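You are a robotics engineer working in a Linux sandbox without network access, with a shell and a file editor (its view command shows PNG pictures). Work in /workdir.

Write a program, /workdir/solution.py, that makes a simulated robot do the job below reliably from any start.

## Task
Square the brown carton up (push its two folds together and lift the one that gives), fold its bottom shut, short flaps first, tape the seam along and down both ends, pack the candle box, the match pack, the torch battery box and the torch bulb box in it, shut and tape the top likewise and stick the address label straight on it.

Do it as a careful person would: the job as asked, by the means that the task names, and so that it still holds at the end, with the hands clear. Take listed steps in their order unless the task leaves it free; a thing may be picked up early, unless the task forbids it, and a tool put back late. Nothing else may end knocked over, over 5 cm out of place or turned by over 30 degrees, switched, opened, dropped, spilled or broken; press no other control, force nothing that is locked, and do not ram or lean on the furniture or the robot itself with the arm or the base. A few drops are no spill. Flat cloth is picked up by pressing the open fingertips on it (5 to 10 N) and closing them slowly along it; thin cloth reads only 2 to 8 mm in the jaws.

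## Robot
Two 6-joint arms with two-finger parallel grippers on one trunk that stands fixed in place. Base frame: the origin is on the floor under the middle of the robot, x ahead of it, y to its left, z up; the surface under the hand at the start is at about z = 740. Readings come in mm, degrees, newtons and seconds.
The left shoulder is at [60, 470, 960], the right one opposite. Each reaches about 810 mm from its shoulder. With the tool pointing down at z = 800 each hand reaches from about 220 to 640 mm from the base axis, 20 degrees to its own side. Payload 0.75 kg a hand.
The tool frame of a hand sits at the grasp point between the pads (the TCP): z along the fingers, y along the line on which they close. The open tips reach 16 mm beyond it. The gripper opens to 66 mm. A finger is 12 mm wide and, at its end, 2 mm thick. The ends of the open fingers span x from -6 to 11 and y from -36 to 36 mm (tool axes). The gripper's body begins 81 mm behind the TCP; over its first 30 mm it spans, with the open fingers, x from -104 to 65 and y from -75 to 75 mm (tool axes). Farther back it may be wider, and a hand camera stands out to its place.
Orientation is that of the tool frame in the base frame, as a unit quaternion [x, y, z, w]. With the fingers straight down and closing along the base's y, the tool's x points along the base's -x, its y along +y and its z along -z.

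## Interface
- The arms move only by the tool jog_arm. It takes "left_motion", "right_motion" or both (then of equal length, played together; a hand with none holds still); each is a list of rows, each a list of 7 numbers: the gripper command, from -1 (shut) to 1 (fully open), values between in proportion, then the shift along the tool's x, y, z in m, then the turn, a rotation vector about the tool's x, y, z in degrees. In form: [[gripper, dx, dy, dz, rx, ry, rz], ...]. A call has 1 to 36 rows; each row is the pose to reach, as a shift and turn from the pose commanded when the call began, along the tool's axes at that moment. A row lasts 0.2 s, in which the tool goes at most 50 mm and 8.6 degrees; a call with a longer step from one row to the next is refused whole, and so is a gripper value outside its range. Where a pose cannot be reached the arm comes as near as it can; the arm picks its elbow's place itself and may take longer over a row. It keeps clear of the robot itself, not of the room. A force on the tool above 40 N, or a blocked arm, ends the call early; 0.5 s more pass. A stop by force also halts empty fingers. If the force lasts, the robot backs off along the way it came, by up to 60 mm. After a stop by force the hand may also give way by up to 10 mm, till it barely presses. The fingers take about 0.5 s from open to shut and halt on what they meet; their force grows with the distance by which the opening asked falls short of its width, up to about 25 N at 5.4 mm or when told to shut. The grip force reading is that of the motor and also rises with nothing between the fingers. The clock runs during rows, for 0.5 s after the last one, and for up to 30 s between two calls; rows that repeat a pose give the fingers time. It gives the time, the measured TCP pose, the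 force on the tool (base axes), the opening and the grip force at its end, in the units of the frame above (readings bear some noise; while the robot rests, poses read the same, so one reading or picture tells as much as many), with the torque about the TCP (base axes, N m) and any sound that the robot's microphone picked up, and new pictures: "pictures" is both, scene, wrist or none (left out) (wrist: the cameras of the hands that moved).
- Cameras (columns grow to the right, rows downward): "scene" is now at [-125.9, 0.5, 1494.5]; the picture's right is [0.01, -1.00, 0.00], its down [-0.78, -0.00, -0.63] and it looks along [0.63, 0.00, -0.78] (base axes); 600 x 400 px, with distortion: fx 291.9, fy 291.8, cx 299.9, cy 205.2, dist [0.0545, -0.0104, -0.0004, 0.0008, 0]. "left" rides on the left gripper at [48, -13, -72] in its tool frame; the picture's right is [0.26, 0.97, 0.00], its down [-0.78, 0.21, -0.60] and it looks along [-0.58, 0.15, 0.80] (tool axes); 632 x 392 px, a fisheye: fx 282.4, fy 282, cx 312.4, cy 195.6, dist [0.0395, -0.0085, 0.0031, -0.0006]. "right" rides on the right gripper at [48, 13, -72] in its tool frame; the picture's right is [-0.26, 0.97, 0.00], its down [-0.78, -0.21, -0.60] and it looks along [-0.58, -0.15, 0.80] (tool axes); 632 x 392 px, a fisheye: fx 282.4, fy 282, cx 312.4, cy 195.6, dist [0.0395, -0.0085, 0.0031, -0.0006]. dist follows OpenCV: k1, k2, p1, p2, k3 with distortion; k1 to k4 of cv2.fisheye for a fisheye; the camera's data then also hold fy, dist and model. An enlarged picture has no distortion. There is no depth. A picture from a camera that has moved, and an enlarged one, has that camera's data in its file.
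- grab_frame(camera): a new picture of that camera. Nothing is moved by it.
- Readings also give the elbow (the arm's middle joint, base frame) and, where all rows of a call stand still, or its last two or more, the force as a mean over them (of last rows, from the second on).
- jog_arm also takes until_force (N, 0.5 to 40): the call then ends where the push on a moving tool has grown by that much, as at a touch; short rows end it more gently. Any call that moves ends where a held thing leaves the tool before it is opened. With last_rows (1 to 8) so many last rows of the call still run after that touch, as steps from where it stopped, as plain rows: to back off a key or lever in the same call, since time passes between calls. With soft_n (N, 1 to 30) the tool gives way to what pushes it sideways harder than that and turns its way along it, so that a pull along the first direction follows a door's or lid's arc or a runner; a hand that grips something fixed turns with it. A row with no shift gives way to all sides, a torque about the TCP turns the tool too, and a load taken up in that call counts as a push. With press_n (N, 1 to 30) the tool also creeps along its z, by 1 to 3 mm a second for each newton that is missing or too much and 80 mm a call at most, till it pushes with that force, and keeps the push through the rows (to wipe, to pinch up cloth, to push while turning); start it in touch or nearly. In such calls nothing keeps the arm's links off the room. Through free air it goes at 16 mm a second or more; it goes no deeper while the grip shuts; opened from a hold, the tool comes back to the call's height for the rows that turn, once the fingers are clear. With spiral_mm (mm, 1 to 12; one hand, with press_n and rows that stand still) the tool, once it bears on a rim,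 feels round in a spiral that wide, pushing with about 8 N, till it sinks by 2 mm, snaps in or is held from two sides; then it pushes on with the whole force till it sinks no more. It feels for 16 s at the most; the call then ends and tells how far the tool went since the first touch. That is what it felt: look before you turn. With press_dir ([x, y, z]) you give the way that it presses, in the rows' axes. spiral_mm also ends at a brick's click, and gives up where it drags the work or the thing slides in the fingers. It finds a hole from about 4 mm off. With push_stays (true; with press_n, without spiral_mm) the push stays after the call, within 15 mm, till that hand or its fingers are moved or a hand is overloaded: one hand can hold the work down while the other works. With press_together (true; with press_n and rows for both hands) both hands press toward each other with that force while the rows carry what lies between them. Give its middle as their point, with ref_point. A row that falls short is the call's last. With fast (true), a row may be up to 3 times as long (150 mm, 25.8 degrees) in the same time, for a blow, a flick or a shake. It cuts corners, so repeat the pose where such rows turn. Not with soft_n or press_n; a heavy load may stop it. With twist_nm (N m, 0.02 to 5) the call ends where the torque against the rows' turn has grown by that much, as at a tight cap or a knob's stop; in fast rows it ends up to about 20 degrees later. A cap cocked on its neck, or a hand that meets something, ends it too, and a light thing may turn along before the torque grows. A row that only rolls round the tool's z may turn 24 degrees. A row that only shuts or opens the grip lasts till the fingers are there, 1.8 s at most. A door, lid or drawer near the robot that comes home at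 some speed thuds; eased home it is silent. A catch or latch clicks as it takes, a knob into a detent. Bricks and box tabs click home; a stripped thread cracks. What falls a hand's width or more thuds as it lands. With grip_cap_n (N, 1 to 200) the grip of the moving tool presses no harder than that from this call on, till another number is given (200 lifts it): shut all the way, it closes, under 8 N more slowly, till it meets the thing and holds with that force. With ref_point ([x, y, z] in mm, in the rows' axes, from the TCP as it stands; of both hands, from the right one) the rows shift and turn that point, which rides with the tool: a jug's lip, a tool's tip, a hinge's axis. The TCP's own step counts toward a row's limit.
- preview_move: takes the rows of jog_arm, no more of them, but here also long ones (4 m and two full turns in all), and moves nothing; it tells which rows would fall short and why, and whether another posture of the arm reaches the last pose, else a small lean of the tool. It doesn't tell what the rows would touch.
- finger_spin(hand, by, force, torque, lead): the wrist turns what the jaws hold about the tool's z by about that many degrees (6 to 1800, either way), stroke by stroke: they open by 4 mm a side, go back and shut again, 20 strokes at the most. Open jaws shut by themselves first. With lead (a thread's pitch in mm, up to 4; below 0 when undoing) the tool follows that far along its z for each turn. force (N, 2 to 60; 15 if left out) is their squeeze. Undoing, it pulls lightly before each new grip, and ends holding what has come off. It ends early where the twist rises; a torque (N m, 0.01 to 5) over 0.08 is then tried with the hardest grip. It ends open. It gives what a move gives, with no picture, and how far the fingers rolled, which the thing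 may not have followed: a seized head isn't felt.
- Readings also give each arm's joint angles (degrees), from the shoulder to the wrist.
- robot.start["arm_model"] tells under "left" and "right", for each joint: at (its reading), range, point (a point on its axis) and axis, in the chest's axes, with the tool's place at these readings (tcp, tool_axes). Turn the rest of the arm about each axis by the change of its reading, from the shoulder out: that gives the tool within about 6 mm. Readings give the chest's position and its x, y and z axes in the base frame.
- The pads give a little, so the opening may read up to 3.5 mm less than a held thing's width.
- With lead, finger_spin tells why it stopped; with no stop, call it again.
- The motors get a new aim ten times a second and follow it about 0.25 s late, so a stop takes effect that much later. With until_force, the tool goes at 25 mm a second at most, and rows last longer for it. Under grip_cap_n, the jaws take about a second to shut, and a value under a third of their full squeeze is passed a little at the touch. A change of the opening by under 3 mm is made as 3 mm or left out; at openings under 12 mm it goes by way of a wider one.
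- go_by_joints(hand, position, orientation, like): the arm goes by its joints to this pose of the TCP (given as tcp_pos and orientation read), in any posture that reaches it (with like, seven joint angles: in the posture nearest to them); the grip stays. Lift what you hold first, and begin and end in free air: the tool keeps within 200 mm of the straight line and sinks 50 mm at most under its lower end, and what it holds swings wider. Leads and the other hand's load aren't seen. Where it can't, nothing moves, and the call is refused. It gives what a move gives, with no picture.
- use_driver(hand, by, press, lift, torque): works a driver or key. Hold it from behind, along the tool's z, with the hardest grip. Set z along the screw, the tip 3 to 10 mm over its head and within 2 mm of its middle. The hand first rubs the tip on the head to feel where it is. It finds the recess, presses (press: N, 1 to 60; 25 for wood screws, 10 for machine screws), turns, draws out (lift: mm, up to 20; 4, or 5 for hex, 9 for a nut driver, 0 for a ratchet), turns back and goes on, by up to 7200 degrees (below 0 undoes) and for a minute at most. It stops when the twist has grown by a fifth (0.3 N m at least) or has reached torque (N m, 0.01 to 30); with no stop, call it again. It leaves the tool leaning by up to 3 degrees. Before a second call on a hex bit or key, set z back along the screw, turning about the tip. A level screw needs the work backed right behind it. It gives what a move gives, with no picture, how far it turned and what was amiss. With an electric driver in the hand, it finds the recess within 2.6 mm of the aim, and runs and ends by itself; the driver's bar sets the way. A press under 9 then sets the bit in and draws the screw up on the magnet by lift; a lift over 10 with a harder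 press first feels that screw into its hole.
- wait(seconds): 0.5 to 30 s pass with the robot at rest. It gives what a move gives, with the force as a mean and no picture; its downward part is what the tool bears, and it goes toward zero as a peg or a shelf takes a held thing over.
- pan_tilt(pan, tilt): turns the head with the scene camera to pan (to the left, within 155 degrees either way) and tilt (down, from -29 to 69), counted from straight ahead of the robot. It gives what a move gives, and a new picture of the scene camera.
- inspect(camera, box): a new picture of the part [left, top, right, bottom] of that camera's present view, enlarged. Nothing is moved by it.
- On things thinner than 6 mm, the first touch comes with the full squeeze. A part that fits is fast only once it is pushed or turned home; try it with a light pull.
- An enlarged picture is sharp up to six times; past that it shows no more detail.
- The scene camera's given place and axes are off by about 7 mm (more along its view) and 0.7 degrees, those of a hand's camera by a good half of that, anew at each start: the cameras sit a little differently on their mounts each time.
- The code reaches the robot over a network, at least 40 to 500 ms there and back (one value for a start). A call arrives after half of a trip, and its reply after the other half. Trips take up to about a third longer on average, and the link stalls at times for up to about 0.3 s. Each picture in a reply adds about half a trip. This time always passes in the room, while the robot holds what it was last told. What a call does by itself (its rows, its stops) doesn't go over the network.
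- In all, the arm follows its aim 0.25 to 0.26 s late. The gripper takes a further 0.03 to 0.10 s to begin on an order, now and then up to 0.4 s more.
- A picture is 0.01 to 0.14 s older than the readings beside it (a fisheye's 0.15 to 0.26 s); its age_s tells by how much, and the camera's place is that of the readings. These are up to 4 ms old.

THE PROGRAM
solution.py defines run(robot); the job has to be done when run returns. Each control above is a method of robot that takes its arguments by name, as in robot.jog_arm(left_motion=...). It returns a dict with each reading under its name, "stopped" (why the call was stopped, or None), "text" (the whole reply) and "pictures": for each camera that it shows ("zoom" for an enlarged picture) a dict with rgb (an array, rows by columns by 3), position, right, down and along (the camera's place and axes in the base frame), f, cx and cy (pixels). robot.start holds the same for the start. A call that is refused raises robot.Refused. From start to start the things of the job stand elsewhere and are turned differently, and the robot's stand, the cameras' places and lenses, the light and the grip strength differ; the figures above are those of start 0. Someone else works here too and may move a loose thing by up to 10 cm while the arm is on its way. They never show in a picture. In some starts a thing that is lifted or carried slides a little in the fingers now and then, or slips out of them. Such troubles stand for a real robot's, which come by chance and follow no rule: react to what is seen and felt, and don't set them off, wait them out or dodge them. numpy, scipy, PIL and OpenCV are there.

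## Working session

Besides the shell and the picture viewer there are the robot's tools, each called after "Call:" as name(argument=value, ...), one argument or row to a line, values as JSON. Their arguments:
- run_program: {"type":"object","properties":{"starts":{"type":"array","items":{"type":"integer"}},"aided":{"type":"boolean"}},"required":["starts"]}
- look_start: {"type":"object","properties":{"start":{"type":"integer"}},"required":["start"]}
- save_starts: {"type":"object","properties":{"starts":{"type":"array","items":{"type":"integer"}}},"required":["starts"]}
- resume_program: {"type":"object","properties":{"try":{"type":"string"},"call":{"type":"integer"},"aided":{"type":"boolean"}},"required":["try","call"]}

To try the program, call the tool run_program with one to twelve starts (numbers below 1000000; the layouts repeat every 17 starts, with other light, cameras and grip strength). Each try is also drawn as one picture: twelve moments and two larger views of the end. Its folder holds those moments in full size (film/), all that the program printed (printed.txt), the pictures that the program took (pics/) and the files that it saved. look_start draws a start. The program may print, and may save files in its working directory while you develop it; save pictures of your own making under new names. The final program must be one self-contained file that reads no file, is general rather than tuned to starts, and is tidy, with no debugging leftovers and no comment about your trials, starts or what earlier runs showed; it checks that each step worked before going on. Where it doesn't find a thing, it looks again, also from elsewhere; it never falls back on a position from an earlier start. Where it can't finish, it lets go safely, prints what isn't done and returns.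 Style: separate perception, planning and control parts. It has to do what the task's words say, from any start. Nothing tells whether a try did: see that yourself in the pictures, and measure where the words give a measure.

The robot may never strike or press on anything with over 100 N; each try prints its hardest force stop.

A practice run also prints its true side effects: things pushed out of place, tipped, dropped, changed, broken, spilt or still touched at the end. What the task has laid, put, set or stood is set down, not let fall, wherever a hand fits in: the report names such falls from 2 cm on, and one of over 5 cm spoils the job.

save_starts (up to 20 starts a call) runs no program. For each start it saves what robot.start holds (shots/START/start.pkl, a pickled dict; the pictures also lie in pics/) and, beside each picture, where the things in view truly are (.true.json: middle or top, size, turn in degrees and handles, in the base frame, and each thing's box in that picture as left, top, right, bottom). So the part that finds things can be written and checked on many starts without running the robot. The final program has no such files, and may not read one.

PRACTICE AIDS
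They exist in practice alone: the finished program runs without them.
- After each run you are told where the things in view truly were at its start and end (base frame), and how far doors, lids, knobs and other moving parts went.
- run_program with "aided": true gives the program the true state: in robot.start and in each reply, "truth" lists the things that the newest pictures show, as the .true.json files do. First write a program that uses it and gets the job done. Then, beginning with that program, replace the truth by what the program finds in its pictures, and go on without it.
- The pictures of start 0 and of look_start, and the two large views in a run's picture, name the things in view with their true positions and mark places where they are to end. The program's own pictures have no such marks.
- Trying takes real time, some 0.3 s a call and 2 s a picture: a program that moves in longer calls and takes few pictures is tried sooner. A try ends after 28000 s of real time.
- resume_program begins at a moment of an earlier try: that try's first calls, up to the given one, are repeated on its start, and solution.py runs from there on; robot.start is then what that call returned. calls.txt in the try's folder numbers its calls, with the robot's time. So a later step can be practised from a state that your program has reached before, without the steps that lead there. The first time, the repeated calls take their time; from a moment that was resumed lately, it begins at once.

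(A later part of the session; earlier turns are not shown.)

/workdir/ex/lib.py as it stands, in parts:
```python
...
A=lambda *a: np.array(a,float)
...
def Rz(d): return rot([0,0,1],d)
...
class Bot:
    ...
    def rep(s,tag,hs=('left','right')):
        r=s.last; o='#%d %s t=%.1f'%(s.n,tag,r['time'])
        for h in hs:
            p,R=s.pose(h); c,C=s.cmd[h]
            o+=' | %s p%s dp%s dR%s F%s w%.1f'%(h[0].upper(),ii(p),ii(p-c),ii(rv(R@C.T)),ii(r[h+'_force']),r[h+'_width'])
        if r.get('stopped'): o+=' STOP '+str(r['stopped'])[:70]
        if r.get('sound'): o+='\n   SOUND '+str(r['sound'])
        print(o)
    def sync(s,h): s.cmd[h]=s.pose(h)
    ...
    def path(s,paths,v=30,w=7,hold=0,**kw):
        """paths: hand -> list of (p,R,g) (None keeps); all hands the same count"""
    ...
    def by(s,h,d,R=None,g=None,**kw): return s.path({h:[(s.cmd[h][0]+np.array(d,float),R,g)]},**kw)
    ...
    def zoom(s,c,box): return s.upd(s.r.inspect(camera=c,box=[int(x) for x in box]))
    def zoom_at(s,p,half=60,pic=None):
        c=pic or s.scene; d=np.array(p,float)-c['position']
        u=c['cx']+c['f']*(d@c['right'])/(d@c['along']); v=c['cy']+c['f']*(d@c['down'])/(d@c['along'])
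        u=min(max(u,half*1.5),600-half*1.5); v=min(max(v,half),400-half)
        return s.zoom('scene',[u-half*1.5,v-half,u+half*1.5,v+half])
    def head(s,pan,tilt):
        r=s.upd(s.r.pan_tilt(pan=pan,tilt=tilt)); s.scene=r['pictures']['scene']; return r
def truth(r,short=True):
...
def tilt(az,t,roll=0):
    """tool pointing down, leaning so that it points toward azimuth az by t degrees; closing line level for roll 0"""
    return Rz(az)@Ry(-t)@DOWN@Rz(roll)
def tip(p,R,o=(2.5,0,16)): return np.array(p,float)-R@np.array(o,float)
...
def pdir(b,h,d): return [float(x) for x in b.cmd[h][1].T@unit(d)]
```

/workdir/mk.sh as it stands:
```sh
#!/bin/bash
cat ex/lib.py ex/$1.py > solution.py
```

View /workdir/start0/pics/000_scene.png

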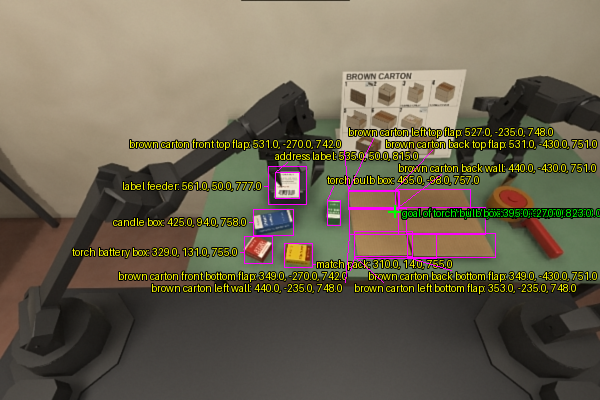

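```bash
cd /workdir; cat runs/007_start10/printed.txt | cut -c1-260; python3 - <<'E'
import json,glob,numpy as np
from PIL import Image,ImageDraw
W=Image.new('RGB',(6*300,3*220),'white'); D=ImageDraw.Draw(W)
def rect(c,sz,yaw):
    a=np.radians(yaw); e=np.array([np.cos(a),np.sin(a)]); f=np.array([-e[1],e[0]])
    return [np.array(c[:2])+e*sz[0]/2*i+f*sz[1]/2*j for i,j in((-1,-1),(1,-1),(1,1),(-1,1))]
for s in range(17):
    T={}
    for f in glob.glob('shots/%d/pics/*.true.json'%s):
        for t in json.load(open(f))['things']: T[t['name']]=t
    ox,oy=(s%6)*300,(s//6)*220
    P=lambda p:(ox+110-p[1]*0.22,oy+210-p[0]*0.24)
    D.rectangle([ox,oy,ox+299,oy+219],outline='gray'); D.text((ox+3,oy+3),str(s),fill='black')
    for y in(470,-470): D.ellipse([P((80,y+20)),P((40,y-20))],fill='black')
    D.line([P((200,450)),P((200,-800))],fill='lightgray'); D.line([P((0,0)),P((800,0))],fill='lightgray');D.line([P((400,450)),P((400,-800))],fill='lightgray');D.line([P((600,450)),P((600,-800))],fill='lightgray')
    for n,col in(('candle box','blue'),('match pack','orange'),('torch battery box','red'),('torch bulb box','green'),('label feeder','black'),('address label','gray'),('tape gun','purple'),('tape dispenser','purple')):
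        if n in T: D.polygon([P(p) for p in rect(T[n]['centre'],T[n]['size'],T[n]['yaw'])],outline=col)
    for n in T:
        if ('gun' in n or 'leaf' in n) and 'size' in T[n]: D.polygon([P(p) for p in rect(T[n]['centre'],T[n]['size'],T[n]['yaw'])],outline='purple')
    t=T['brown carton']; a=np.radians(t['yaw']); c=np.array(t['centre'][:2])+80*np.array([np.cos(a),np.sin(a)])
    D.polygon([P(p) for p in rect(c,(390,262),t['yaw'])],outline='brown'); D.polygon([P(p) for p in rect(t['centre'],(230,101),t['yaw'])],outline='brown')
    D.text((ox+20,oy+3),'%s %d'%(t['centre'][:2],t['yaw']),fill='black')
W.save('m.png')
E
```

```text
#2 above t=6.5 | L p(408,-71,777) dp(1,-3,6) dR(0,0,0) F(-1,-1,4) w66.0 | R p(364,-484,772) dp(1,5,2) dR(1,0,0) F(1,-2,4) w66.0
#3 down t=7.5 | L p(408,-71,772) dp(1,-3,7) dR(0,0,0) F(0,-1,3) w66.0 | R p(363,-484,764) dp(0,5,0) dR(1,0,0) F(-1,-1,3) w66.0
#4 down t=8.6 | L p(407,-69,763) dp(-1,-2,4) dR(0,0,0) F(-6,6,4) w66.0 | R p(362,-484,761) dp(-1,6,3) dR(1,0,1) F(-6,1,13) w65.3
#5 down t=9.7 | L p(407,-69,758) dp(0,-2,5) dR(0,0,0) F(-4,5,4) w66.0 | R p(363,-484,760) dp(0,5,8) dR(2,-1,1) F(-14,0,30) w64.0
#6 down t=10.8 | L p(408,-69,757) dp(0,0,0) dR(0,0,0) F(-3,6,4) w65.3 | R p(362,-484,760) dp(0,0,0) dR(0,0,0) F(-3,0,8) w65.0 STOP stopped in row 2 (right hand): the force on the tool passed its limit 
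#7 push t=12.9 | L p(410,-67,758) dp(2,2,0) dR(0,0,0) F(-3,4,2) w66.0 | R p(365,-464,762) dp(1,-4,-4) dR(0,1,-1) F(5,-5,-6) w66.0
#8 push t=14.0 | L p(415,-64,758) dp(7,5,0) dR(0,0,1) F(-2,5,2) w66.0 | R p(366,-460,762) dp(1,-7,-4) dR(0,1,-1) F(6,-6,-6) w66.0
#9 push t=15.1 | L p(417,-62,758) dp(10,7,0) dR(0,0,1) F(-1,5,4) w66.0 | R p(367,-457,761) dp(1,-11,-5) dR(-1,1,-2) F(6,-8,-6) w66.0
   TRUTH carton [400, -176, 742] y-100 t0; bw=178; lw=2
#11 arc 8 t=16.8 | L p(418,-62,758) dp(10,7,0) dR(0,0,1) F(-1,7,5) w66.0 | R p(368,-456,784) dp(2,-11,-5) dR(-1,0,-2) F(4,-8,-8) w66.0
   TRUTH carton [400, -176, 748] y-100 t3; bw=178; lw=2
#13 arc 20 t=18.9 | L p(419,-61,758) dp(11,8,0) dR(0,0,1) F(-1,7,4) w66.0 | R p(368,-451,817) dp(1,-15,-4) dR(-1,0,-2) F(2,-9,-6) w66.0
   TRUTH carton [401, -174, 758] y-100 t8; bw=178; lw=2
#15 arc 50 t=22.8 | L p(436,-47,757) dp(28,23,0) dR(1,-1,1) F(2,11,7) w66.0 | R p(376,-420,882) dp(5,-31,-7) dR(-2,-1,-2) F(-3,-19,0) w66.0
   TRUTH carton [420, -156, 777] y-99 t18; bw=177; lw=2
#17 arc 90 t=27.5 | L p(440,-47,760) dp(32,22,3) dR(0,-1,2) F(-1,15,5) w66.0 | R p(389,-314,919) dp(7,-28,-7) dR(-2,0,-3) F(-11,-17,0) w66.0
   TRUTH carton [423, -171, 743] y-101 t1; bw=99; lw=81; rw=81
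#19 arc 110 t=30.9 | L p(477,-19,765) dp(69,50,8) dR(0,-1,6) F(0,1,0) w66.0 | R p(414,-282,917) dp(0,0,0) dR(0,0,0) F(2,-1,1) w66.0 STOP stopped in row 10 (left hand): the arm was blocked (hand on something 
   TRUTH carton [450, -147, 742] y-106 t0; bw=95; lw=84; rw=84
#21 off t=34.4 | L p(477,-19,765) dp(70,50,8) dR(0,-1,6) F(-3,3,1) w66.0 | R p(403,-400,925) dp(1,1,-2) dR(0,0,0) F(9,-1,-3) w66.0
   TRUTH carton [451, -145, 742] y-106 t0; bw=149; ftf=0; lw=30Traceback (most recent call last):
  File "<stdin>", line 20, in <module>
KeyError: 'brown carton'
```

View /workdir/m.png

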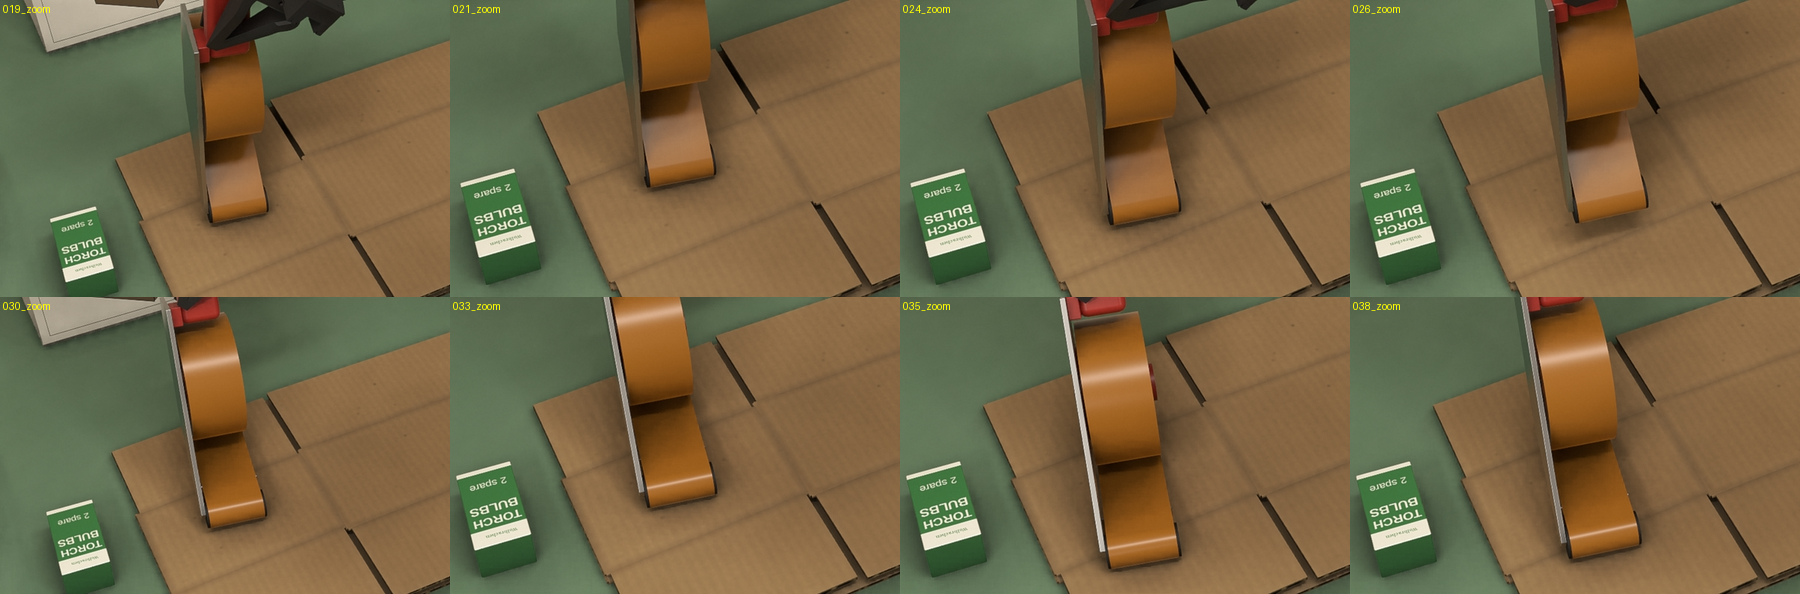

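```bash
cd /workdir; cat > lay.py <<'E'
import json,glob,numpy as np
from PIL import Image,ImageDraw
W=Image.new('RGB',(6*300,3*220),'white'); D=ImageDraw.Draw(W)
def rect(c,sz,yaw):
    a=np.radians(yaw); e=np.array([np.cos(a),np.sin(a)]); f=np.array([-e[1],e[0]])
    return [np.array(c[:2])+e*sz[0]/2*i+f*sz[1]/2*j for i,j in((-1,-1),(1,-1),(1,1),(-1,1))]
for s in range(17):
    T={}
    for f in glob.glob('shots/%d/pics/*.true.json'%s):
        for t in json.load(open(f))['things']: T[t['name']]=t
    ox,oy=(s%6)*300,(s//6)*220
    P=lambda p:(ox+110-p[1]*0.23,oy+215-p[0]*0.23)
    D.rectangle([ox,oy,ox+299,oy+219],outline='gray'); D.text((ox+3,oy+3),str(s),fill='black')
    for y in(470,-470): D.ellipse([P((80,y+20)),P((40,y-20))],fill='black')
    for x in (200,400,600): D.line([P((x,450)),P((x,-800))],fill='lightgray')
    for y in (0,-400): D.line([P((0,y)),P((800,y))],fill='lightgray')
    for n,col in(('candle box','blue'),('match pack','orange'),('torch battery box','red'),('torch bulb box','green'),('label feeder','black'),('address label','gray')):
        if n in T: D.polygon([P(p) for p in rect(T[n]['centre'],T[n]['size'],T[n]['yaw'])],outline=col)
    for n in T:
        if ('gun' in n or 'leaf' in n) and 'size' in T[n]: D.polygon([P(p) for p in rect(T[n]['centre'],T[n]['size'],T[n]['yaw'])],outline='purple')
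    if 'brown carton' in T: t=T['brown carton']; cc=np.array(t['centre'][:2]); yaw=t['yaw']
    else:
        t=T['brown carton back wall']; yaw=np.degrees(np.arctan2(-t['axis'][1],-t['axis'][0]))-90; cc=np.array(t['centre'][:2])-160*np.array([np.cos(np.radians(yaw)),np.sin(np.radians(yaw))])
    a=np.radians(yaw); c=cc+80*np.array([np.cos(a),np.sin(a)])
    D.polygon([P(p) for p in rect(c,(390,262),yaw)],outline='brown'); D.polygon([P(p) for p in rect(cc,(230,101),yaw)],outline='brown')
    D.text((ox+20,oy+3),'%s %d'%(cc.round(),yaw),fill='black')
W.save('m.png')
E
python3 lay.py
```

```text
(no output)
```

View /workdir/m.png

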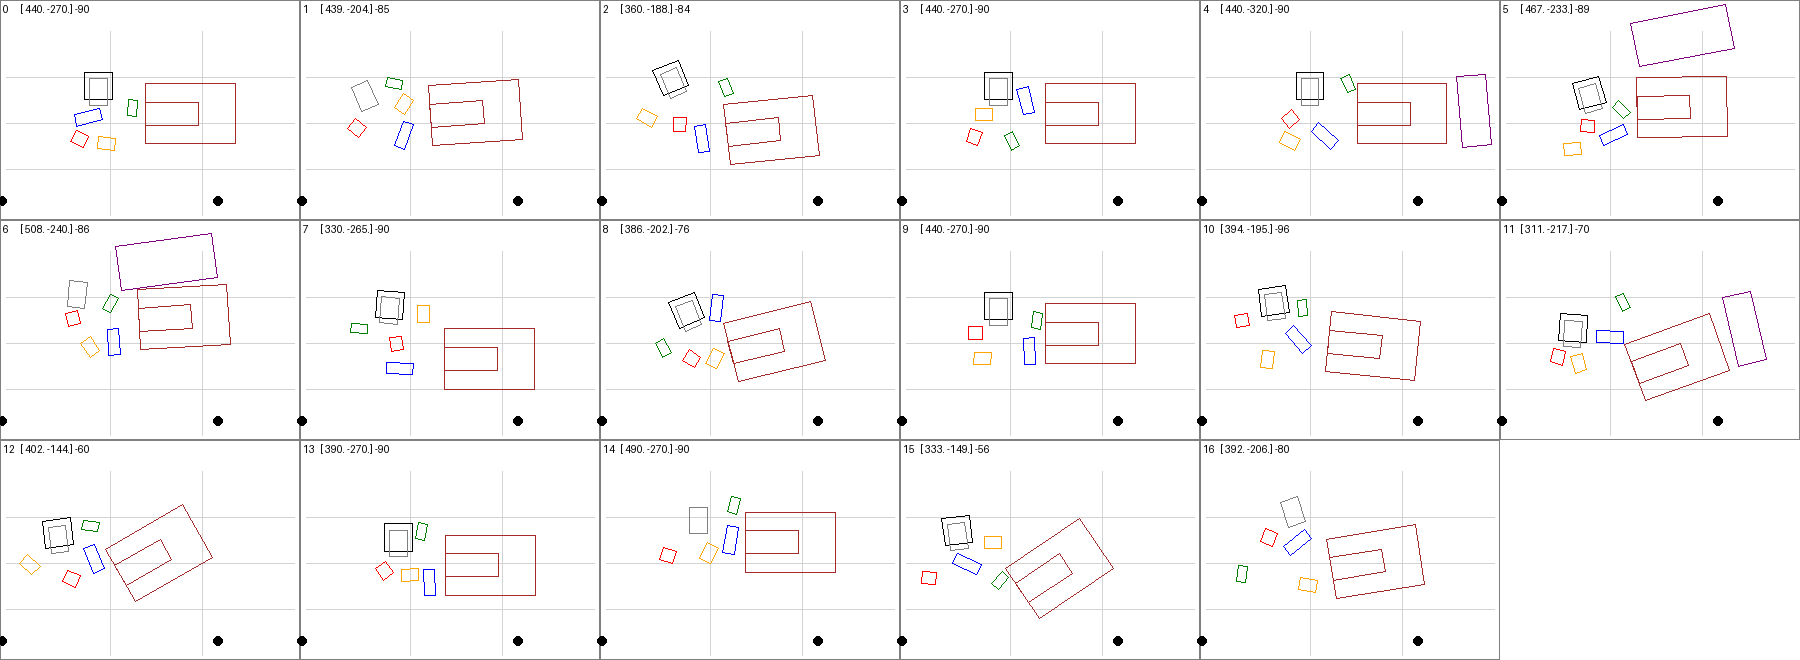

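```bash
cd /workdir; cat > ex/e4.py <<'E'
def run(robot):
    b=Bot(robot)
    b.head(-15,50)
    c=A(394,-195,740); yaw=-96; e1=Rz(yaw)[:,0]
    RL=tilt(yaw,45); RR=tilt(yaw+180,30)
    pl=tip(c-e1*122+Z*2,RL); pr=tip(c+e1*290+Z*3,RR)
    b.path({'left':[(pl+Z*150,RL,1),(pl+Z*12,RL,1)],'right':[(pr+Z*150,RR,1),(pr+Z*12,RR,1)]},hold=2); b.rep('above')
    b.path({'left':[(pl-Z*8,None,None)],'right':[(pr+Z*0,None,None)]},v=3); b.rep('down')
    b.path({'left':[(pl-Z*8+e1*20,None,None)],'right':[(pr-e1*45+Z*1,None,None)]},v=5); b.rep('push')
    b.by('right',Z*20,v=5); b.rep('lift'); truth(b.zoom_at(c+e1*80,70))
    for k in range(4):
        b.path({'left':[(b.cmd['left'][0]+e1*4,None,None)],'right':[(b.cmd['right'][0]-e1*8+Z*4,None,None)]},v=3); b.rep('push'); T=truth(b.zoom_at(c+e1*80,70))
        if T['brown carton left wall']['now']>8: break
    arc=lambda t: tip(c+e1*(115+160*np.cos(np.radians(t)))+Z*(160*np.sin(np.radians(t))-6),RR)
    b.path({'left':[(pl-Z*4,None,None)]*2,'right':[(arc(t),None,None) for t in (50,70)]},v=8); b.rep('arc'); truth(b.zoom_at(c+e1*80+Z*50,70))
    b.path({'left':[(pl-e1*30+Z*20,None,None),(pl-e1*200+Z*200,None,None)]},v=20); b.rep('left off'); truth(b.zoom_at(c+e1*80+Z*50,70))
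    for ths in ((80,90),(100,110),(120,130,140)):
        b.path({'right':[(arc(t),None,None) for t in ths]},v=6); b.rep('arc %d'%ths[-1],['right']); truth(b.zoom_at(c+e1*20+Z*50,70))
    b.by('right',e1*160+Z*50,v=10); b.rep('off'); truth(b.zoom_at(c+e1*20+Z*50,70))
E
./mk.sh e4
```

```text
(no output)
```

Call:
run_program(
  starts=[10],
  aided=true,
)

```text
start 10: the program ran to its end; ended at 41 s after 26 calls; force stops 0; side effects: none; picture: runs/014_start10/film.png
truly, at the start (base frame, mm): brown carton middle [394.0, -195.0, 742.0], turned -96.0 degrees; candle box middle [416.0, 52.0, 758.0], turned -49.0 degrees; brown carton inside top [349.0, -190.0, 823.0], turned -96.0 degrees; match pack middle [328.0, 184.0, 755.0], turned 82.0 degrees; torch battery box middle [498.0, 296.0, 755.0], turned -171.0 degrees; torch bulb box middle [551.0, 32.0, 757.0], turned 94.0 degrees; address label middle [558.0, 154.0, 815.0], turned -82.0 degrees; brown carton left bottom flap middle [311.0, -151.0, 748.0], turned to 0.0 degrees (shut 90.0, open 0.0); brown carton front bottom flap middle [303.0, -185.0, 742.0], turned to 0.0 degrees (shut 90.0, open 0.0); brown carton left wall middle [398.0, -160.0, 748.0], turned to 2.0 degrees (shut 90.0, open 0.0); label feeder middle [584.0, 158.0, 777.0], turned -82.0 degrees; brown carton left top flap middle [484.0, -170.0, 748.0], turned to 0.0 degrees (shut 90.0, open 0.0); brown carton back bottom flap middle [285.0, -344.0, 751.0], turned to 0.0 degrees (shut 90.0, open 0.0); brown carton front top flap middle [484.0, -205.0, 742.0], turned to 0.0 degrees (shut 90.0, open 0.0); brown carton back wall middle [376.0, -354.0, 751.0], turned to 178.0 degrees (shut 90.0, open 0.0)
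truly, at the end (base frame, mm): brown carton middle [406.0, -160.0, 742.0], turned -100.0 degrees; candle box middle [418.0, 76.0, 758.0], turned -48.0 degrees; brown carton inside top [362.0, -152.0, 823.0], turned -100.0 degrees; match pack middle [328.0, 184.0, 755.0], turned 82.0 degrees; torch battery box middle [498.0, 296.0, 755.0], turned -171.0 degrees; torch bulb box middle [551.0, 32.0, 757.0], turned 94.0 degrees; address label middle [558.0, 154.0, 815.0], turned -82.0 degrees; brown carton back wall middle [378.0, -317.0, 751.0], turned to 178.0 degrees (shut 90.0, open 0.0); brown carton back top flap middle [468.0, -333.0, 751.0], turned to 0.0 degrees (shut 90.0, open 0.0); brown carton right top flap middle [459.0, -367.0, 745.0], turned to -0.0 degrees (shut 90.0, open 0.0); brown carton back bottom flap middle [288.0, -302.0, 751.0], turned to 0.0 degrees (shut 90.0, open 0.0); brown carton right bottom flap middle [286.0, -337.0, 745.0], turned to -0.0 degrees (shut 90.0, open 0.0); label feeder middle [584.0, 158.0, 777.0], turned -82.0 degrees; brown carton front top flap middle [496.0, -175.0, 742.0], turned to 0.0 degrees (shut 90.0, open 0.0); brown carton front bottom flap middle [316.0, -144.0, 742.0], turned to 0.0 degrees (shut 90.0, open 0.0); brown carton left wall middle [412.0, -125.0, 748.0], turned to 2.0 degrees (shut 90.0, open 0.0)
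truly, parts that move: brown carton left bottom flap turns from 90 (shut) to 0 (open) degrees: 0 at the start, 0 to 0 on the way, 0 at the end; brown carton front bottom flap turns from 90 (shut) to 0 (open) degrees: 0 at the start, 0 to 0 on the way, 0 at the end; brown carton left wall turns from 90 (shut) to 0 (open) degrees: 2 at the start, 2 to 2 on the way, 2 at the end; brown carton left top flap turns from 90 (shut) to 0 (open) degrees: 0 at the start, 0 to 0 on the way, 0 at the end; brown carton back bottom flap turns from 90 (shut) to 0 (open) degrees: 0 at the start, 0 to 0 on the way, 0 at the end; brown carton front top flap turns from 90 (shut) to 0 (open) degrees: 0 at the start, 0 to 0 on the way, 0 at the end; brown carton back wall turns from 90 (shut) to 0 (open) degrees: 178 at the start, 178 to 178 on the way, 178 at the end; brown carton back top flap turns from 90 (shut) to 0 (open) degrees: 0 at the start, 0 to 0 on the way, 0 at the end
#2 above t=6.5 | L p(406,-65,768) dp(-2,-1,1) dR(0,0,0) F(-9,8,5) w66.0 | R p(364,-484,772) dp(1,5,2) dR(1,0,0) F(1,-2,4) w66.0
#3 down t=8.6 | L p(409,-68,763) dp(2,-4,16) dR(-1,1,1) F(-9,9,14) w66.0 | R p(362,-484,760) dp(-1,5,2) dR(1,-1,1) F(-6,-1,14) w65.3
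#4 push t=11.2 | L p(421,-81,764) dp(16,3,17) dR(-1,-1,2) F(-9,12,15) w66.0 | R p(370,-445,760) dp(2,-1,1) dR(1,0,0) F(2,-5,6) w65.7
#5 lift t=12.7 | L p(421,-81,764) dp(16,3,17) dR(-1,0,2) F(-8,13,14) w66.0 | R p(367,-440,774) dp(-1,5,-5) dR(1,0,0) F(8,-1,-7) w66.0
   TRUTH carton [406, -160, 742] y-100 t0; bw=178; lw=2
#7 push t=14.1 | L p(423,-84,764) dp(18,4,17) dR(-1,-1,2) F(-8,12,14) w66.0 | R p(368,-433,778) dp(0,4,-5) dR(1,1,0) F(6,-2,-7) w66.0
   TRUTH carton [406, -160, 742] y-100 t0; bw=178; lw=2
#9 push t=15.6 | L p(425,-86,764) dp(20,6,17) dR(-1,-1,2) F(-8,13,15) w66.0 | R p(369,-425,783) dp(-1,4,-4) dR(1,1,0) F(6,-2,-8) w66.0
   TRUTH carton [406, -160, 742] y-100 t0; bw=178; lw=2
#11 push t=17.1 | L p(426,-90,764) dp(21,6,17) dR(-1,-1,2) F(-8,14,14) w66.0 | R p(370,-417,787) dp(0,4,-4) dR(1,1,0) F(8,-2,-5) w66.0
   TRUTH carton [406, -160, 742] y-100 t0; bw=178; lw=2
#13 push t=18.6 | L p(425,-93,764) dp(21,7,17) dR(-1,-1,2) F(-8,14,15) w66.0 | R p(370,-408,791) dp(-1,4,-4) dR(1,1,0) F(7,-1,-6) w66.0
   TRUTH carton [406, -160, 742] y-100 t0; bw=178; lw=2
#15 arc t=23.0 | L p(407,-76,764) dp(-1,-11,13) dR(-1,-1,0) F(10,-12,4) w66.0 | R p(371,-368,893) dp(-5,2,-7) dR(1,1,0) F(0,0,-7) w66.0
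   TRUTH carton [406, -160, 742] y-100 t0; bw=178; lw=2
#17 left off t=26.9 | L p(430,134,949) dp(2,-1,-6) dR(0,1,0) F(11,-6,-3) w66.0 | R p(371,-368,893) dp(-4,2,-6) dR(1,1,0) F(0,1,-7) w66.0
   TRUTH carton [406, -160, 742] y-100 t0; bw=178; lw=2; gun [446, -596, 769] y-19 t0
#19 arc 90 t=29.8 | R p(377,-315,907) dp(-5,0,-2) dR(1,1,0) F(-4,-1,-1) w66.0
   TRUTH carton [406, -160, 742] y-100 t0; bw=178; lw=2
#21 arc 110 t=32.7 | R p(383,-262,899) dp(-4,-1,0) dR(0,0,0) F(-6,-3,1) w66.0
   TRUTH carton [406, -160, 742] y-100 t0; bw=178; lw=2
#23 arc 140 t=36.6 | R p(391,-194,853) dp(-3,-1,1) dR(0,0,0) F(-5,-5,3) w66.0
   TRUTH carton [406, -160, 742] y-100 t0; bw=178; lw=2
#25 off t=40.9 | L p(430,134,948) dp(1,-1,-7) dR(0,1,0) F(11,-6,-3) w66.0 | R p(378,-349,898) dp(1,3,-4) dR(1,1,0) F(8,1,-4) w66.0
   TRUTH carton [406, -160, 742] y-100 t0; bw=178; lw=2
```

```bash
cd /workdir; sed -i 's/c=A(394,-195,740); yaw=-96/c=A(330,-265,740); yaw=-90/; s/b.head(-15,50)/b.head(-25,52)/' ex/e4.py; ./mk.sh e4
```

```text
(no output)
```

Call:
run_program(
  starts=[7],
  aided=true,
)

```text
start 7: the program ran to its end; ended at 48 s after 26 calls; force stops 1, the hardest at 40 N; side effects: none; picture: runs/015_start7/film.png
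truly, at the start (base frame, mm): brown carton middle [330.0, -265.0, 742.0], turned -90.0 degrees; candle box middle [289.0, 45.0, 758.0], turned -2.0 degrees; brown carton inside top [285.0, -265.0, 823.0], turned -90.0 degrees; match pack middle [525.0, -58.0, 755.0], turned 92.0 degrees; torch battery box middle [397.0, 58.0, 755.0], turned -83.0 degrees; torch bulb box middle [463.0, 220.0, 757.0], turned -5.0 degrees; address label middle [541.0, 89.0, 815.0], turned -95.0 degrees; brown carton left wall middle [330.0, -230.0, 748.0], turned to 2.0 degrees (shut 90.0, open 0.0); brown carton left top flap middle [417.0, -231.0, 748.0], turned to 0.0 degrees (shut 90.0, open 0.0); brown carton left bottom flap middle [243.0, -230.0, 748.0], turned to 0.0 degrees (shut 90.0, open 0.0); brown carton front top flap middle [421.0, -266.0, 742.0], turned to 0.0 degrees (shut 90.0, open 0.0); brown carton front bottom flap middle [238.0, -265.0, 742.0], turned to 0.0 degrees (shut 90.0, open 0.0); label feeder middle [566.0, 87.0, 777.0], turned -95.0 degrees; brown carton back wall middle [328.0, -425.0, 751.0], turned to 178.0 degrees (shut 90.0, open 0.0); brown carton back top flap middle [420.0, -426.0, 751.0], turned to 0.0 degrees (shut 90.0, open 0.0); brown carton back bottom flap middle [237.0, -425.0, 751.0], turned to 0.0 degrees (shut 90.0, open 0.0)
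truly, at the end (base frame, mm): brown carton middle [338.0, -278.0, 742.0], turned -89.0 degrees; candle box middle [287.0, 62.0, 758.0], turned 3.0 degrees; brown carton inside top [293.0, -279.0, 823.0], turned -89.0 degrees; match pack middle [525.0, -58.0, 755.0], turned 92.0 degrees; torch battery box middle [397.0, 58.0, 755.0], turned -83.0 degrees; torch bulb box middle [463.0, 220.0, 757.0], turned -5.0 degrees; address label middle [541.0, 89.0, 815.0], turned -95.0 degrees; brown carton back wall middle [341.0, -438.0, 751.0], turned to 178.0 degrees (shut 90.0, open 0.0); brown carton back bottom flap middle [250.0, -440.0, 751.0], turned to 0.0 degrees (shut 90.0, open 0.0); brown carton back top flap middle [433.0, -436.0, 751.0], turned to 0.0 degrees (shut 90.0, open 0.0); brown carton front bottom flap middle [246.0, -280.0, 742.0], turned to 0.0 degrees (shut 90.0, open 0.0); brown carton left wall middle [337.0, -243.0, 748.0], turned to 2.0 degrees (shut 90.0, open 0.0); brown carton front top flap middle [429.0, -276.0, 742.0], turned to 0.0 degrees (shut 90.0, open 0.0); brown carton left bottom flap middle [250.0, -245.0, 748.0], turned to 0.0 degrees (shut 90.0, open 0.0); brown carton left top flap middle [424.0, -241.0, 748.0], turned to 0.0 degrees (shut 90.0, open 0.0); red tape gun middle [442.0, -627.0, 769.0], turned -6.0 degrees
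truly, parts that move: brown carton left wall turns from 90 (shut) to 0 (open) degrees: 2 at the start, 2 to 2 on the way, 2 at the end; brown carton left top flap turns from 90 (shut) to 0 (open) degrees: 0 at the start, 0 to 0 on the way, 0 at the end; brown carton left bottom flap turns from 90 (shut) to 0 (open) degrees: 0 at the start, 0 to 0 on the way, 0 at the end; brown carton front top flap turns from 90 (shut) to 0 (open) degrees: 0 at the start, 0 to 0 on the way, 0 at the end; brown carton front bottom flap turns from 90 (shut) to 0 (open) degrees: 0 at the start, 0 to 0 on the way, 0 at the end; brown carton back wall turns from 90 (shut) to 0 (open) degrees: 178 at the start, 178 to 178 on the way, 178 at the end; brown carton back top flap turns from 90 (shut) to 0 (open) degrees: 0 at the start, 0 to 0 on the way, 0 at the end; brown carton back bottom flap turns from 90 (shut) to 0 (open) degrees: 0 at the start, 0 to 0 on the way, 0 at the end
2) dp(4,3,2) dR(0,0,0) F(1,-2,4) w66.0
#3 down t=9.3 | L p(330,-138,763) dp(0,-4,16) dR(-1,0,0) F(-11,21,20) w66.0 | R p(332,-556,759) dp(2,4,1) dR(1,0,0) F(-2,1,4) w66.0
#4 push t=11.5 | L p(336,-144,764) dp(0,0,0) dR(0,0,0) F(4,-5,-1) w66.0 | R p(333,-556,759) dp(0,0,0) dR(0,0,0) F(-4,2,3) w66.0 STOP stopped in row 7 (left hand): the force on the tool passed its limit a
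#5 lift t=13.2 | L p(336,-144,764) dp(0,0,0) dR(0,0,0) F(4,-5,-2) w66.0 | R p(332,-556,775) dp(-1,0,-4) dR(1,1,0) F(5,-3,-7) w66.0
   TRUTH carton [336, -268, 742] y-89 t0; bw=178; lw=2; gun [442, -627, 769] y-6 t0
#7 push t=15.4 | L p(337,-146,767) dp(2,2,4) dR(0,0,0) F(-8,12,4) w66.0 | R p(333,-549,779) dp(0,-1,-4) dR(1,1,0) F(6,-5,-6) w66.0
   TRUTH carton [336, -268, 742] y-89 t0; bw=178; lw=2; gun [442, -627, 769] y-6 t0
#9 push t=17.5 | L p(337,-150,769) dp(2,2,5) dR(0,0,0) F(-7,13,5) w66.0 | R p(334,-540,784) dp(1,0,-3) dR(1,1,0) F(7,-5,-6) w66.0
   TRUTH carton [336, -270, 742] y-89 t0; bw=178; lw=2; gun [442, -627, 769] y-6 t0
#11 push t=19.6 | L p(338,-154,769) dp(2,2,6) dR(0,0,1) F(-7,14,6) w66.0 | R p(333,-533,787) dp(0,-1,-4) dR(1,1,0) F(6,-5,-5) w66.0
   TRUTH carton [337, -273, 742] y-89 t0; bw=178; lw=2; gun [442, -627, 769] y-6 t0
#13 push t=21.7 | L p(339,-159,769) dp(3,1,6) dR(0,0,1) F(-8,14,6) w66.0 | R p(332,-524,791) dp(-1,0,-4) dR(1,1,0) F(7,-5,-6) w66.0
   TRUTH carton [338, -278, 742] y-89 t0; bw=178; lw=2; gun [442, -627, 769] y-6 t0
#15 arc t=26.8 | L p(331,-141,763) dp(1,-7,12) dR(-1,1,2) F(7,-15,1) w65.7 | R p(332,-442,898) dp(1,-2,-2) dR(0,1,0) F(7,-1,-4) w66.0
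   TRUTH carton [338, -278, 742] y-89 t0; bw=178; lw=2; gun [442, -627, 769] y-6 t0
#17 left off t=31.3 | L p(329,65,951) dp(-1,-2,-4) dR(0,0,0) F(7,-8,-2) w66.0 | R p(332,-442,898) dp(1,-2,-2) dR(0,1,0) F(7,-1,-4) w66.0
   TRUTH carton [338, -278, 742] y-89 t0; bw=178; lw=2; gun [442, -627, 769] y-6 t0
#19 arc 90 t=34.8 | R p(331,-388,906) dp(1,-2,-3) dR(0,1,0) F(9,-2,-2) w66.0
   TRUTH carton [338, -278, 742] y-89 t0; bw=178; lw=2
#21 arc 110 t=38.3 | R p(332,-333,901) dp(2,-2,2) dR(0,0,0) F(0,-1,4) w66.0
   TRUTH carton [338, -278, 742] y-89 t0; bw=178; lw=2
#23 arc 140 t=42.8 | R p(330,-267,852) dp(0,-4,0) dR(0,0,0) F(-2,-2,3) w66.0
   TRUTH carton [338, -278, 742] y-89 t0; bw=178; lw=2
#25 off t=47.7 | L p(329,65,951) dp(-1,-2,-4) dR(0,0,0) F(6,-8,-3) w66.0 | R p(328,-422,897) dp(-2,2,-5) dR(0,1,0) F(0,2,-7) w66.0
   TRUTH carton [338, -278, 742] y-89 t0; bw=178; lw=2; gun [442, -627, 769] y-6 t0
```

```bash
cd /workdir; python3 - <<'E'
from PIL import Image
import glob
fs=sorted(glob.glob('runs/015_start7/film/*.png')); print([f.split('/')[-1] for f in fs], Image.open(fs[0]).size)
W=Image.new('RGB',(1500,560))
W.paste(Image.open(fs[3]).convert('RGB'),(0,0)); W.paste(Image.open('runs/015_start7/pics/'+sorted([f.split('/')[-1] for f in glob.glob('runs/015_start7/pics/*zoom.png')])[0]).convert('RGB').resize((780,520)),(720,0))
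W.save('m.png')
E
```

```text
['00_0s.png', '01_1s.png', '02_7s.png', '03_7s.png', '04_13s.png', '05_20s.png', '06_27s.png', '07_35s.png', '08_43s.png', '09_43s.png', '10_48s.png', '11_48s.png'] (640, 400)
```

View /workdir/m.png

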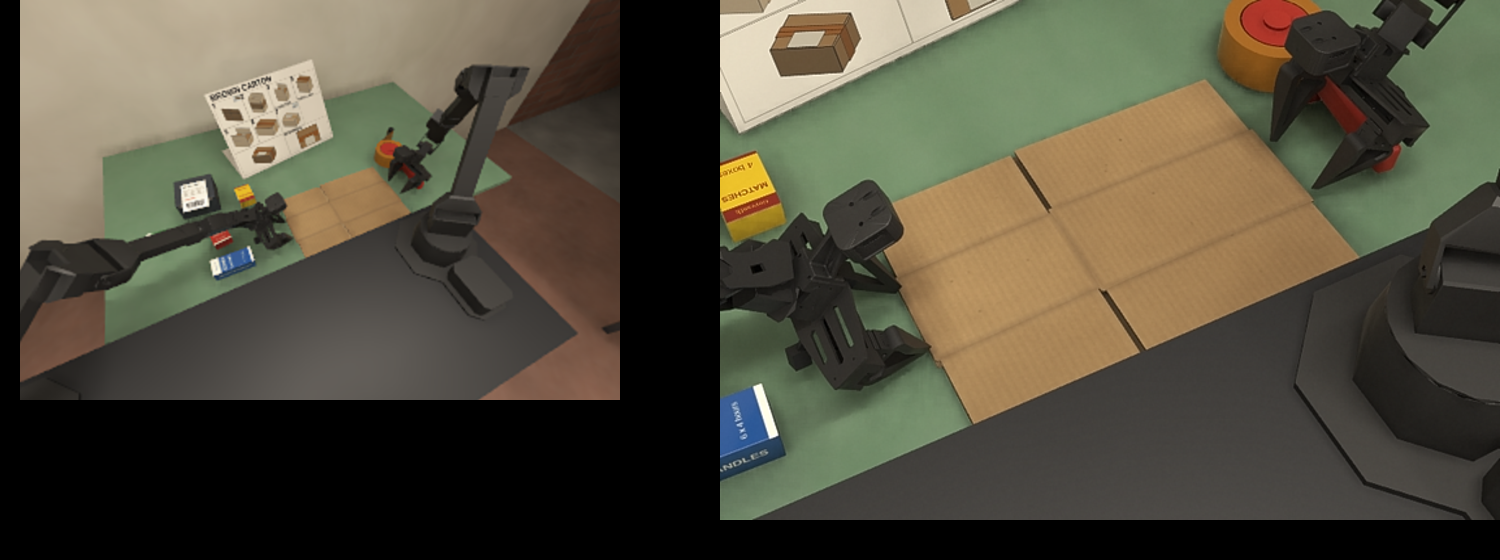

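```bash
cd /workdir
cat >> ex/lib.py <<'E'
def touch(b,h,d=-Z,f=4,n=10,**kw):
    r=b.by(h,Z*0,hold=n,press_n=f,press_dir=pdir(b,h,d),**kw); b.sync(h); return r
E
cat > ex/e4.py <<'E'
def run(robot):
    b=Bot(robot)
    b.head(-25,52)
    c=A(330,-265,740); yaw=-90; e1=Rz(yaw)[:,0]
    RL=tilt(yaw,45); RR=tilt(yaw+180,30)
    pl=tip(c-e1*128+Z*2,RL); pr=tip(c+e1*290+Z*3,RR)
    b.path({'left':[(pl+Z*150,RL,1),(pl+Z*22,RL,1)],'right':[(pr+Z*150,RR,1),(pr+Z*12,RR,1)]},hold=2); b.rep('above')
    r=touch(b,'left',f=3); print(r['text'][:600]); touch(b,'right',f=2); b.rep('down')
    pl=b.cmd['left'][0]; pr=b.cmd['right'][0]
    b.path({'left':[(pl+e1*20,None,None)],'right':[(pr-e1*45+Z*1,None,None)]},v=5); b.rep('push')
    b.by('right',Z*20,v=5); b.rep('lift'); truth(b.zoom_at(c+e1*80,70))
    for k in range(5):
        b.path({'left':[(b.cmd['left'][0]+e1*4,None,None)],'right':[(b.cmd['right'][0]-e1*8+Z*4,None,None)]},v=3); b.rep('push'); T=truth(b.zoom_at(c+e1*80,70))
        if T['brown carton left wall']['now']>8: break
    else: return
    c=A(*T['brown carton']['centre'][:2],740)
    arc=lambda t: tip(c+e1*(115+160*np.cos(np.radians(t)))+Z*(160*np.sin(np.radians(t))-6),RR)
    b.path({'left':[(pl+e1*10,None,None)]*2,'right':[(arc(t),None,None) for t in (50,70)]},v=8); b.rep('arc'); truth(b.zoom_at(c+e1*80+Z*50,70))
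    b.path({'left':[(pl-e1*30+Z*20,None,None),(pl-e1*200+Z*200,None,None)]},v=20); b.rep('left off'); truth(b.zoom_at(c+e1*80+Z*50,70))
    for ths in ((80,90),(100,110),(120,130,140)):
        b.path({'right':[(arc(t),None,None) for t in ths]},v=6); b.rep('arc %d'%ths[-1],['right']); truth(b.zoom_at(c+e1*20+Z*50,70))
    b.by('right',e1*160+Z*50,v=10); b.rep('off'); truth(b.zoom_at(c+e1*20+Z*50,70))
E
./mk.sh e4
```

```text
(no output)
```

Call:
run_program(
  starts=[7],
  aided=true,
)

```text
start 7: the program ran to its end; ended at 54 s after 27 calls; force stops 1, the hardest at 40 N; side effects: none; picture: runs/016_start7/film.png
truly, at the start (base frame, mm): brown carton middle [330.0, -265.0, 742.0], turned -90.0 degrees; candle box middle [289.0, 45.0, 758.0], turned -2.0 degrees; brown carton inside top [285.0, -265.0, 823.0], turned -90.0 degrees; match pack middle [525.0, -58.0, 755.0], turned 92.0 degrees; torch battery box middle [397.0, 58.0, 755.0], turned -83.0 degrees; torch bulb box middle [463.0, 220.0, 757.0], turned -5.0 degrees; address label middle [541.0, 89.0, 815.0], turned -95.0 degrees; brown carton left wall middle [330.0, -230.0, 748.0], turned to 2.0 degrees (shut 90.0, open 0.0); brown carton left top flap middle [417.0, -231.0, 748.0], turned to 0.0 degrees (shut 90.0, open 0.0); brown carton left bottom flap middle [243.0, -230.0, 748.0], turned to 0.0 degrees (shut 90.0, open 0.0); brown carton front top flap middle [421.0, -266.0, 742.0], turned to 0.0 degrees (shut 90.0, open 0.0); brown carton front bottom flap middle [238.0, -265.0, 742.0], turned to 0.0 degrees (shut 90.0, open 0.0); label feeder middle [566.0, 87.0, 777.0], turned -95.0 degrees; brown carton back wall middle [328.0, -425.0, 751.0], turned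 to 178.0 degrees (shut 90.0, open 0.0); brown carton back top flap middle [420.0, -426.0, 751.0], turned to 0.0 degrees (shut 90.0, open 0.0); brown carton back bottom flap middle [237.0, -425.0, 751.0], turned to 0.0 degrees (shut 90.0, open 0.0)
truly, at the end (base frame, mm): brown carton middle [334.0, -152.0, 742.0], turned -90.0 degrees; candle box middle [289.0, 45.0, 758.0], turned -2.0 degrees; brown carton inside top [289.0, -152.0, 823.0], turned -90.0 degrees; match pack middle [525.0, -58.0, 755.0], turned 92.0 degrees; torch battery box middle [397.0, 58.0, 755.0], turned -83.0 degrees; torch bulb box middle [463.0, 220.0, 757.0], turned -5.0 degrees; address label middle [541.0, 89.0, 815.0], turned -95.0 degrees; brown carton right wall middle [333.0, -345.0, 763.0], turned to 15.3 degrees (shut 90.0, open 0.0); brown carton back wall middle [333.0, -306.0, 788.0], turned to 164.7 degrees (shut 90.0, open 0.0); brown carton right top flap middle [420.0, -345.0, 763.0], turned to -0.1 degrees (shut 90.0, open 0.0); brown carton back top flap middle [424.0, -307.0, 788.0], turned to 0.0 degrees (shut 90.0, open 0.0); brown carton right bottom flap middle [245.0, -344.0, 763.0], turned to -0.1 degrees (shut 90.0, open 0.0); brown carton back bottom flap middle [242.0, -306.0, 788.0], turned to 0.0 degrees (shut 90.0, open 0.0); brown carton left wall middle [334.0, -114.0, 767.0], turned to 15.3 degrees (shut 90.0, open 0.0); red tape gun middle [442.0, -627.0, 769.0], turned -6.0 degrees; brown carton left bottom flap middle [247.0, -113.0, 767.0], turned to -0.0 degrees (shut 90.0, open 0.0)
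truly, parts that move: brown carton left wall turns from 90 (shut) to 0 (open) degrees: 2 at the start, 2 to 62.4 on the way, 15.3 at the end; brown carton left top flap turns from 90 (shut) to 0 (open) degrees: 0 at the start, 0 to 0 on the way, -0 at the end; brown carton left bottom flap turns from 90 (shut) to 0 (open) degrees: 0 at the start, 0 to 0 on the way, -0 at the end; brown carton front top flap turns from 90 (shut) to 0 (open) degrees: 0 at the start, 0 to 0 on the way, 0 at the end; brown carton front bottom flap turns from 90 (shut) to 0 (open) degrees: 0 at the start, 0 to 0 on the way, 0 at the end; brown carton back wall turns from 90 (shut) to 0 (open) degrees: 178 at the start, 117.7 to 178 on the way, 164.7 at the end; brown carton back top flap turns from 90 (shut) to 0 (open) degrees: 0 at the start, 0 to 0 on the way, 0 at the end; brown carton back bottom flap turns from 90 (shut) to 0 (open) degrees: 0 at the start, 0 to 0 on the way, 0 at the end
 L p(329,-130,764) dp(0,0,0) dR(0,0,0) F(-5,8,6) w66.0 | R p(334,-557,765) dp(0,0,0) dR(0,0,0) F(0,0,4) w66.0
#5 push t=16.3 | L p(346,-138,764) dp(0,0,0) dR(0,0,0) F(-2,4,2) w66.0 | R p(335,-550,763) dp(0,0,0) dR(0,0,0) F(-1,0,2) w66.0 STOP stopped in row 10 (left hand): the force on the tool passed its limit 
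#6 lift t=18.0 | L p(346,-138,764) dp(0,0,0) dR(0,0,0) F(2,-3,0) w66.0 | R p(334,-550,779) dp(-2,0,-4) dR(0,1,0) F(2,-2,-8) w66.0
   TRUTH carton [337, -263, 746] y-90 t2; bw=178; lw=2; gun [442, -627, 769] y-6 t0
#8 push t=20.1 | L p(347,-140,767) dp(2,2,3) dR(0,0,0) F(-8,16,6) w66.0 | R p(335,-548,784) dp(0,-6,-3) dR(0,0,0) F(5,-8,-6) w66.0
   TRUTH carton [338, -262, 748] y-90 t3; bw=178; lw=2; gun [442, -627, 769] y-6 t0
#10 push t=22.2 | L p(353,-141,768) dp(8,5,3) dR(0,-1,0) F(-10,22,8) w66.0 | R p(335,-548,788) dp(-1,-14,-3) dR(-1,0,0) F(6,-14,-4) w66.0
   TRUTH carton [343, -263, 749] y-90 t4; bw=177; lw=2; gun [442, -627, 769] y-6 t0
#12 push t=24.4 | L p(357,-141,768) dp(12,9,4) dR(0,-1,0) F(-12,26,10) w66.0 | R p(337,-548,794) dp(2,-22,-1) dR(-2,-1,-1) F(5,-19,-4) w66.0
   TRUTH carton [347, -263, 750] y-91 t4; bw=177; lw=2; gun [442, -627, 769] y-6 t0
#14 push t=26.5 | L p(365,-141,768) dp(19,13,4) dR(0,-1,0) F(-11,29,12) w66.0 | R p(338,-545,798) dp(2,-27,-1) dR(-2,-2,-1) F(4,-22,-3) w66.0
   TRUTH carton [352, -264, 742] y-92 t0; bw=165; lw=14; gun [442, -627, 769] y-6 t0
#16 arc t=31.6 | L p(360,-128,770) dp(31,12,7) dR(-1,-1,2) F(5,6,8) w65.8 | R p(356,-454,900) dp(4,-15,1) dR(-1,-1,-1) F(5,-9,7) w66.0
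   TRUTH carton [352, -254, 742] y-90 t0; bw=117; lw=62
#18 left off t=36.3 | L p(327,71,961) dp(-1,0,-2) dR(0,0,0) F(7,-9,-2) w66.0 | R p(354,-442,900) dp(1,-2,1) dR(0,0,0) F(2,-1,3) w66.0
   TRUTH carton [332, -202, 757] y-89 t8; bw=144; lw=35; gun [442, -627, 769] y-6 t0
#20 arc 90 t=39.8 | R p(352,-387,906) dp(0,-2,-3) dR(0,1,0) F(9,-2,-2) w66.0
   TRUTH carton [334, -152, 742] y-90 t0; bw=164; lw=15; rbf=0; gun [442, -627, 769] y-6 t0
#22 arc 110 t=43.3 | R p(352,-334,900) dp(0,-4,1) dR(0,0,0) F(-1,-1,3) w66.0
   TRUTH carton [334, -152, 742] y-90 t0; bw=164; lw=15; rbf=0
#24 arc 140 t=47.8 | R p(349,-267,850) dp(-3,-5,-1) dR(-1,1,0) F(-6,-3,2) w66.0
   TRUTH carton [334, -152, 742] y-90 t0; bw=164; lw=15; rbf=0
#26 off t=52.9 | L p(327,71,961) dp(-2,1,-2) dR(0,0,0) F(8,-8,-3) w66.0 | R p(349,-421,896) dp(-3,1,-6) dR(0,1,0) F(1,1,-6) w66.0
   TRUTH carton [334, -152, 742] y-90 t0; bw=164; lw=15; rbf=0; gun [442, -627, 769] y-6 t0
```

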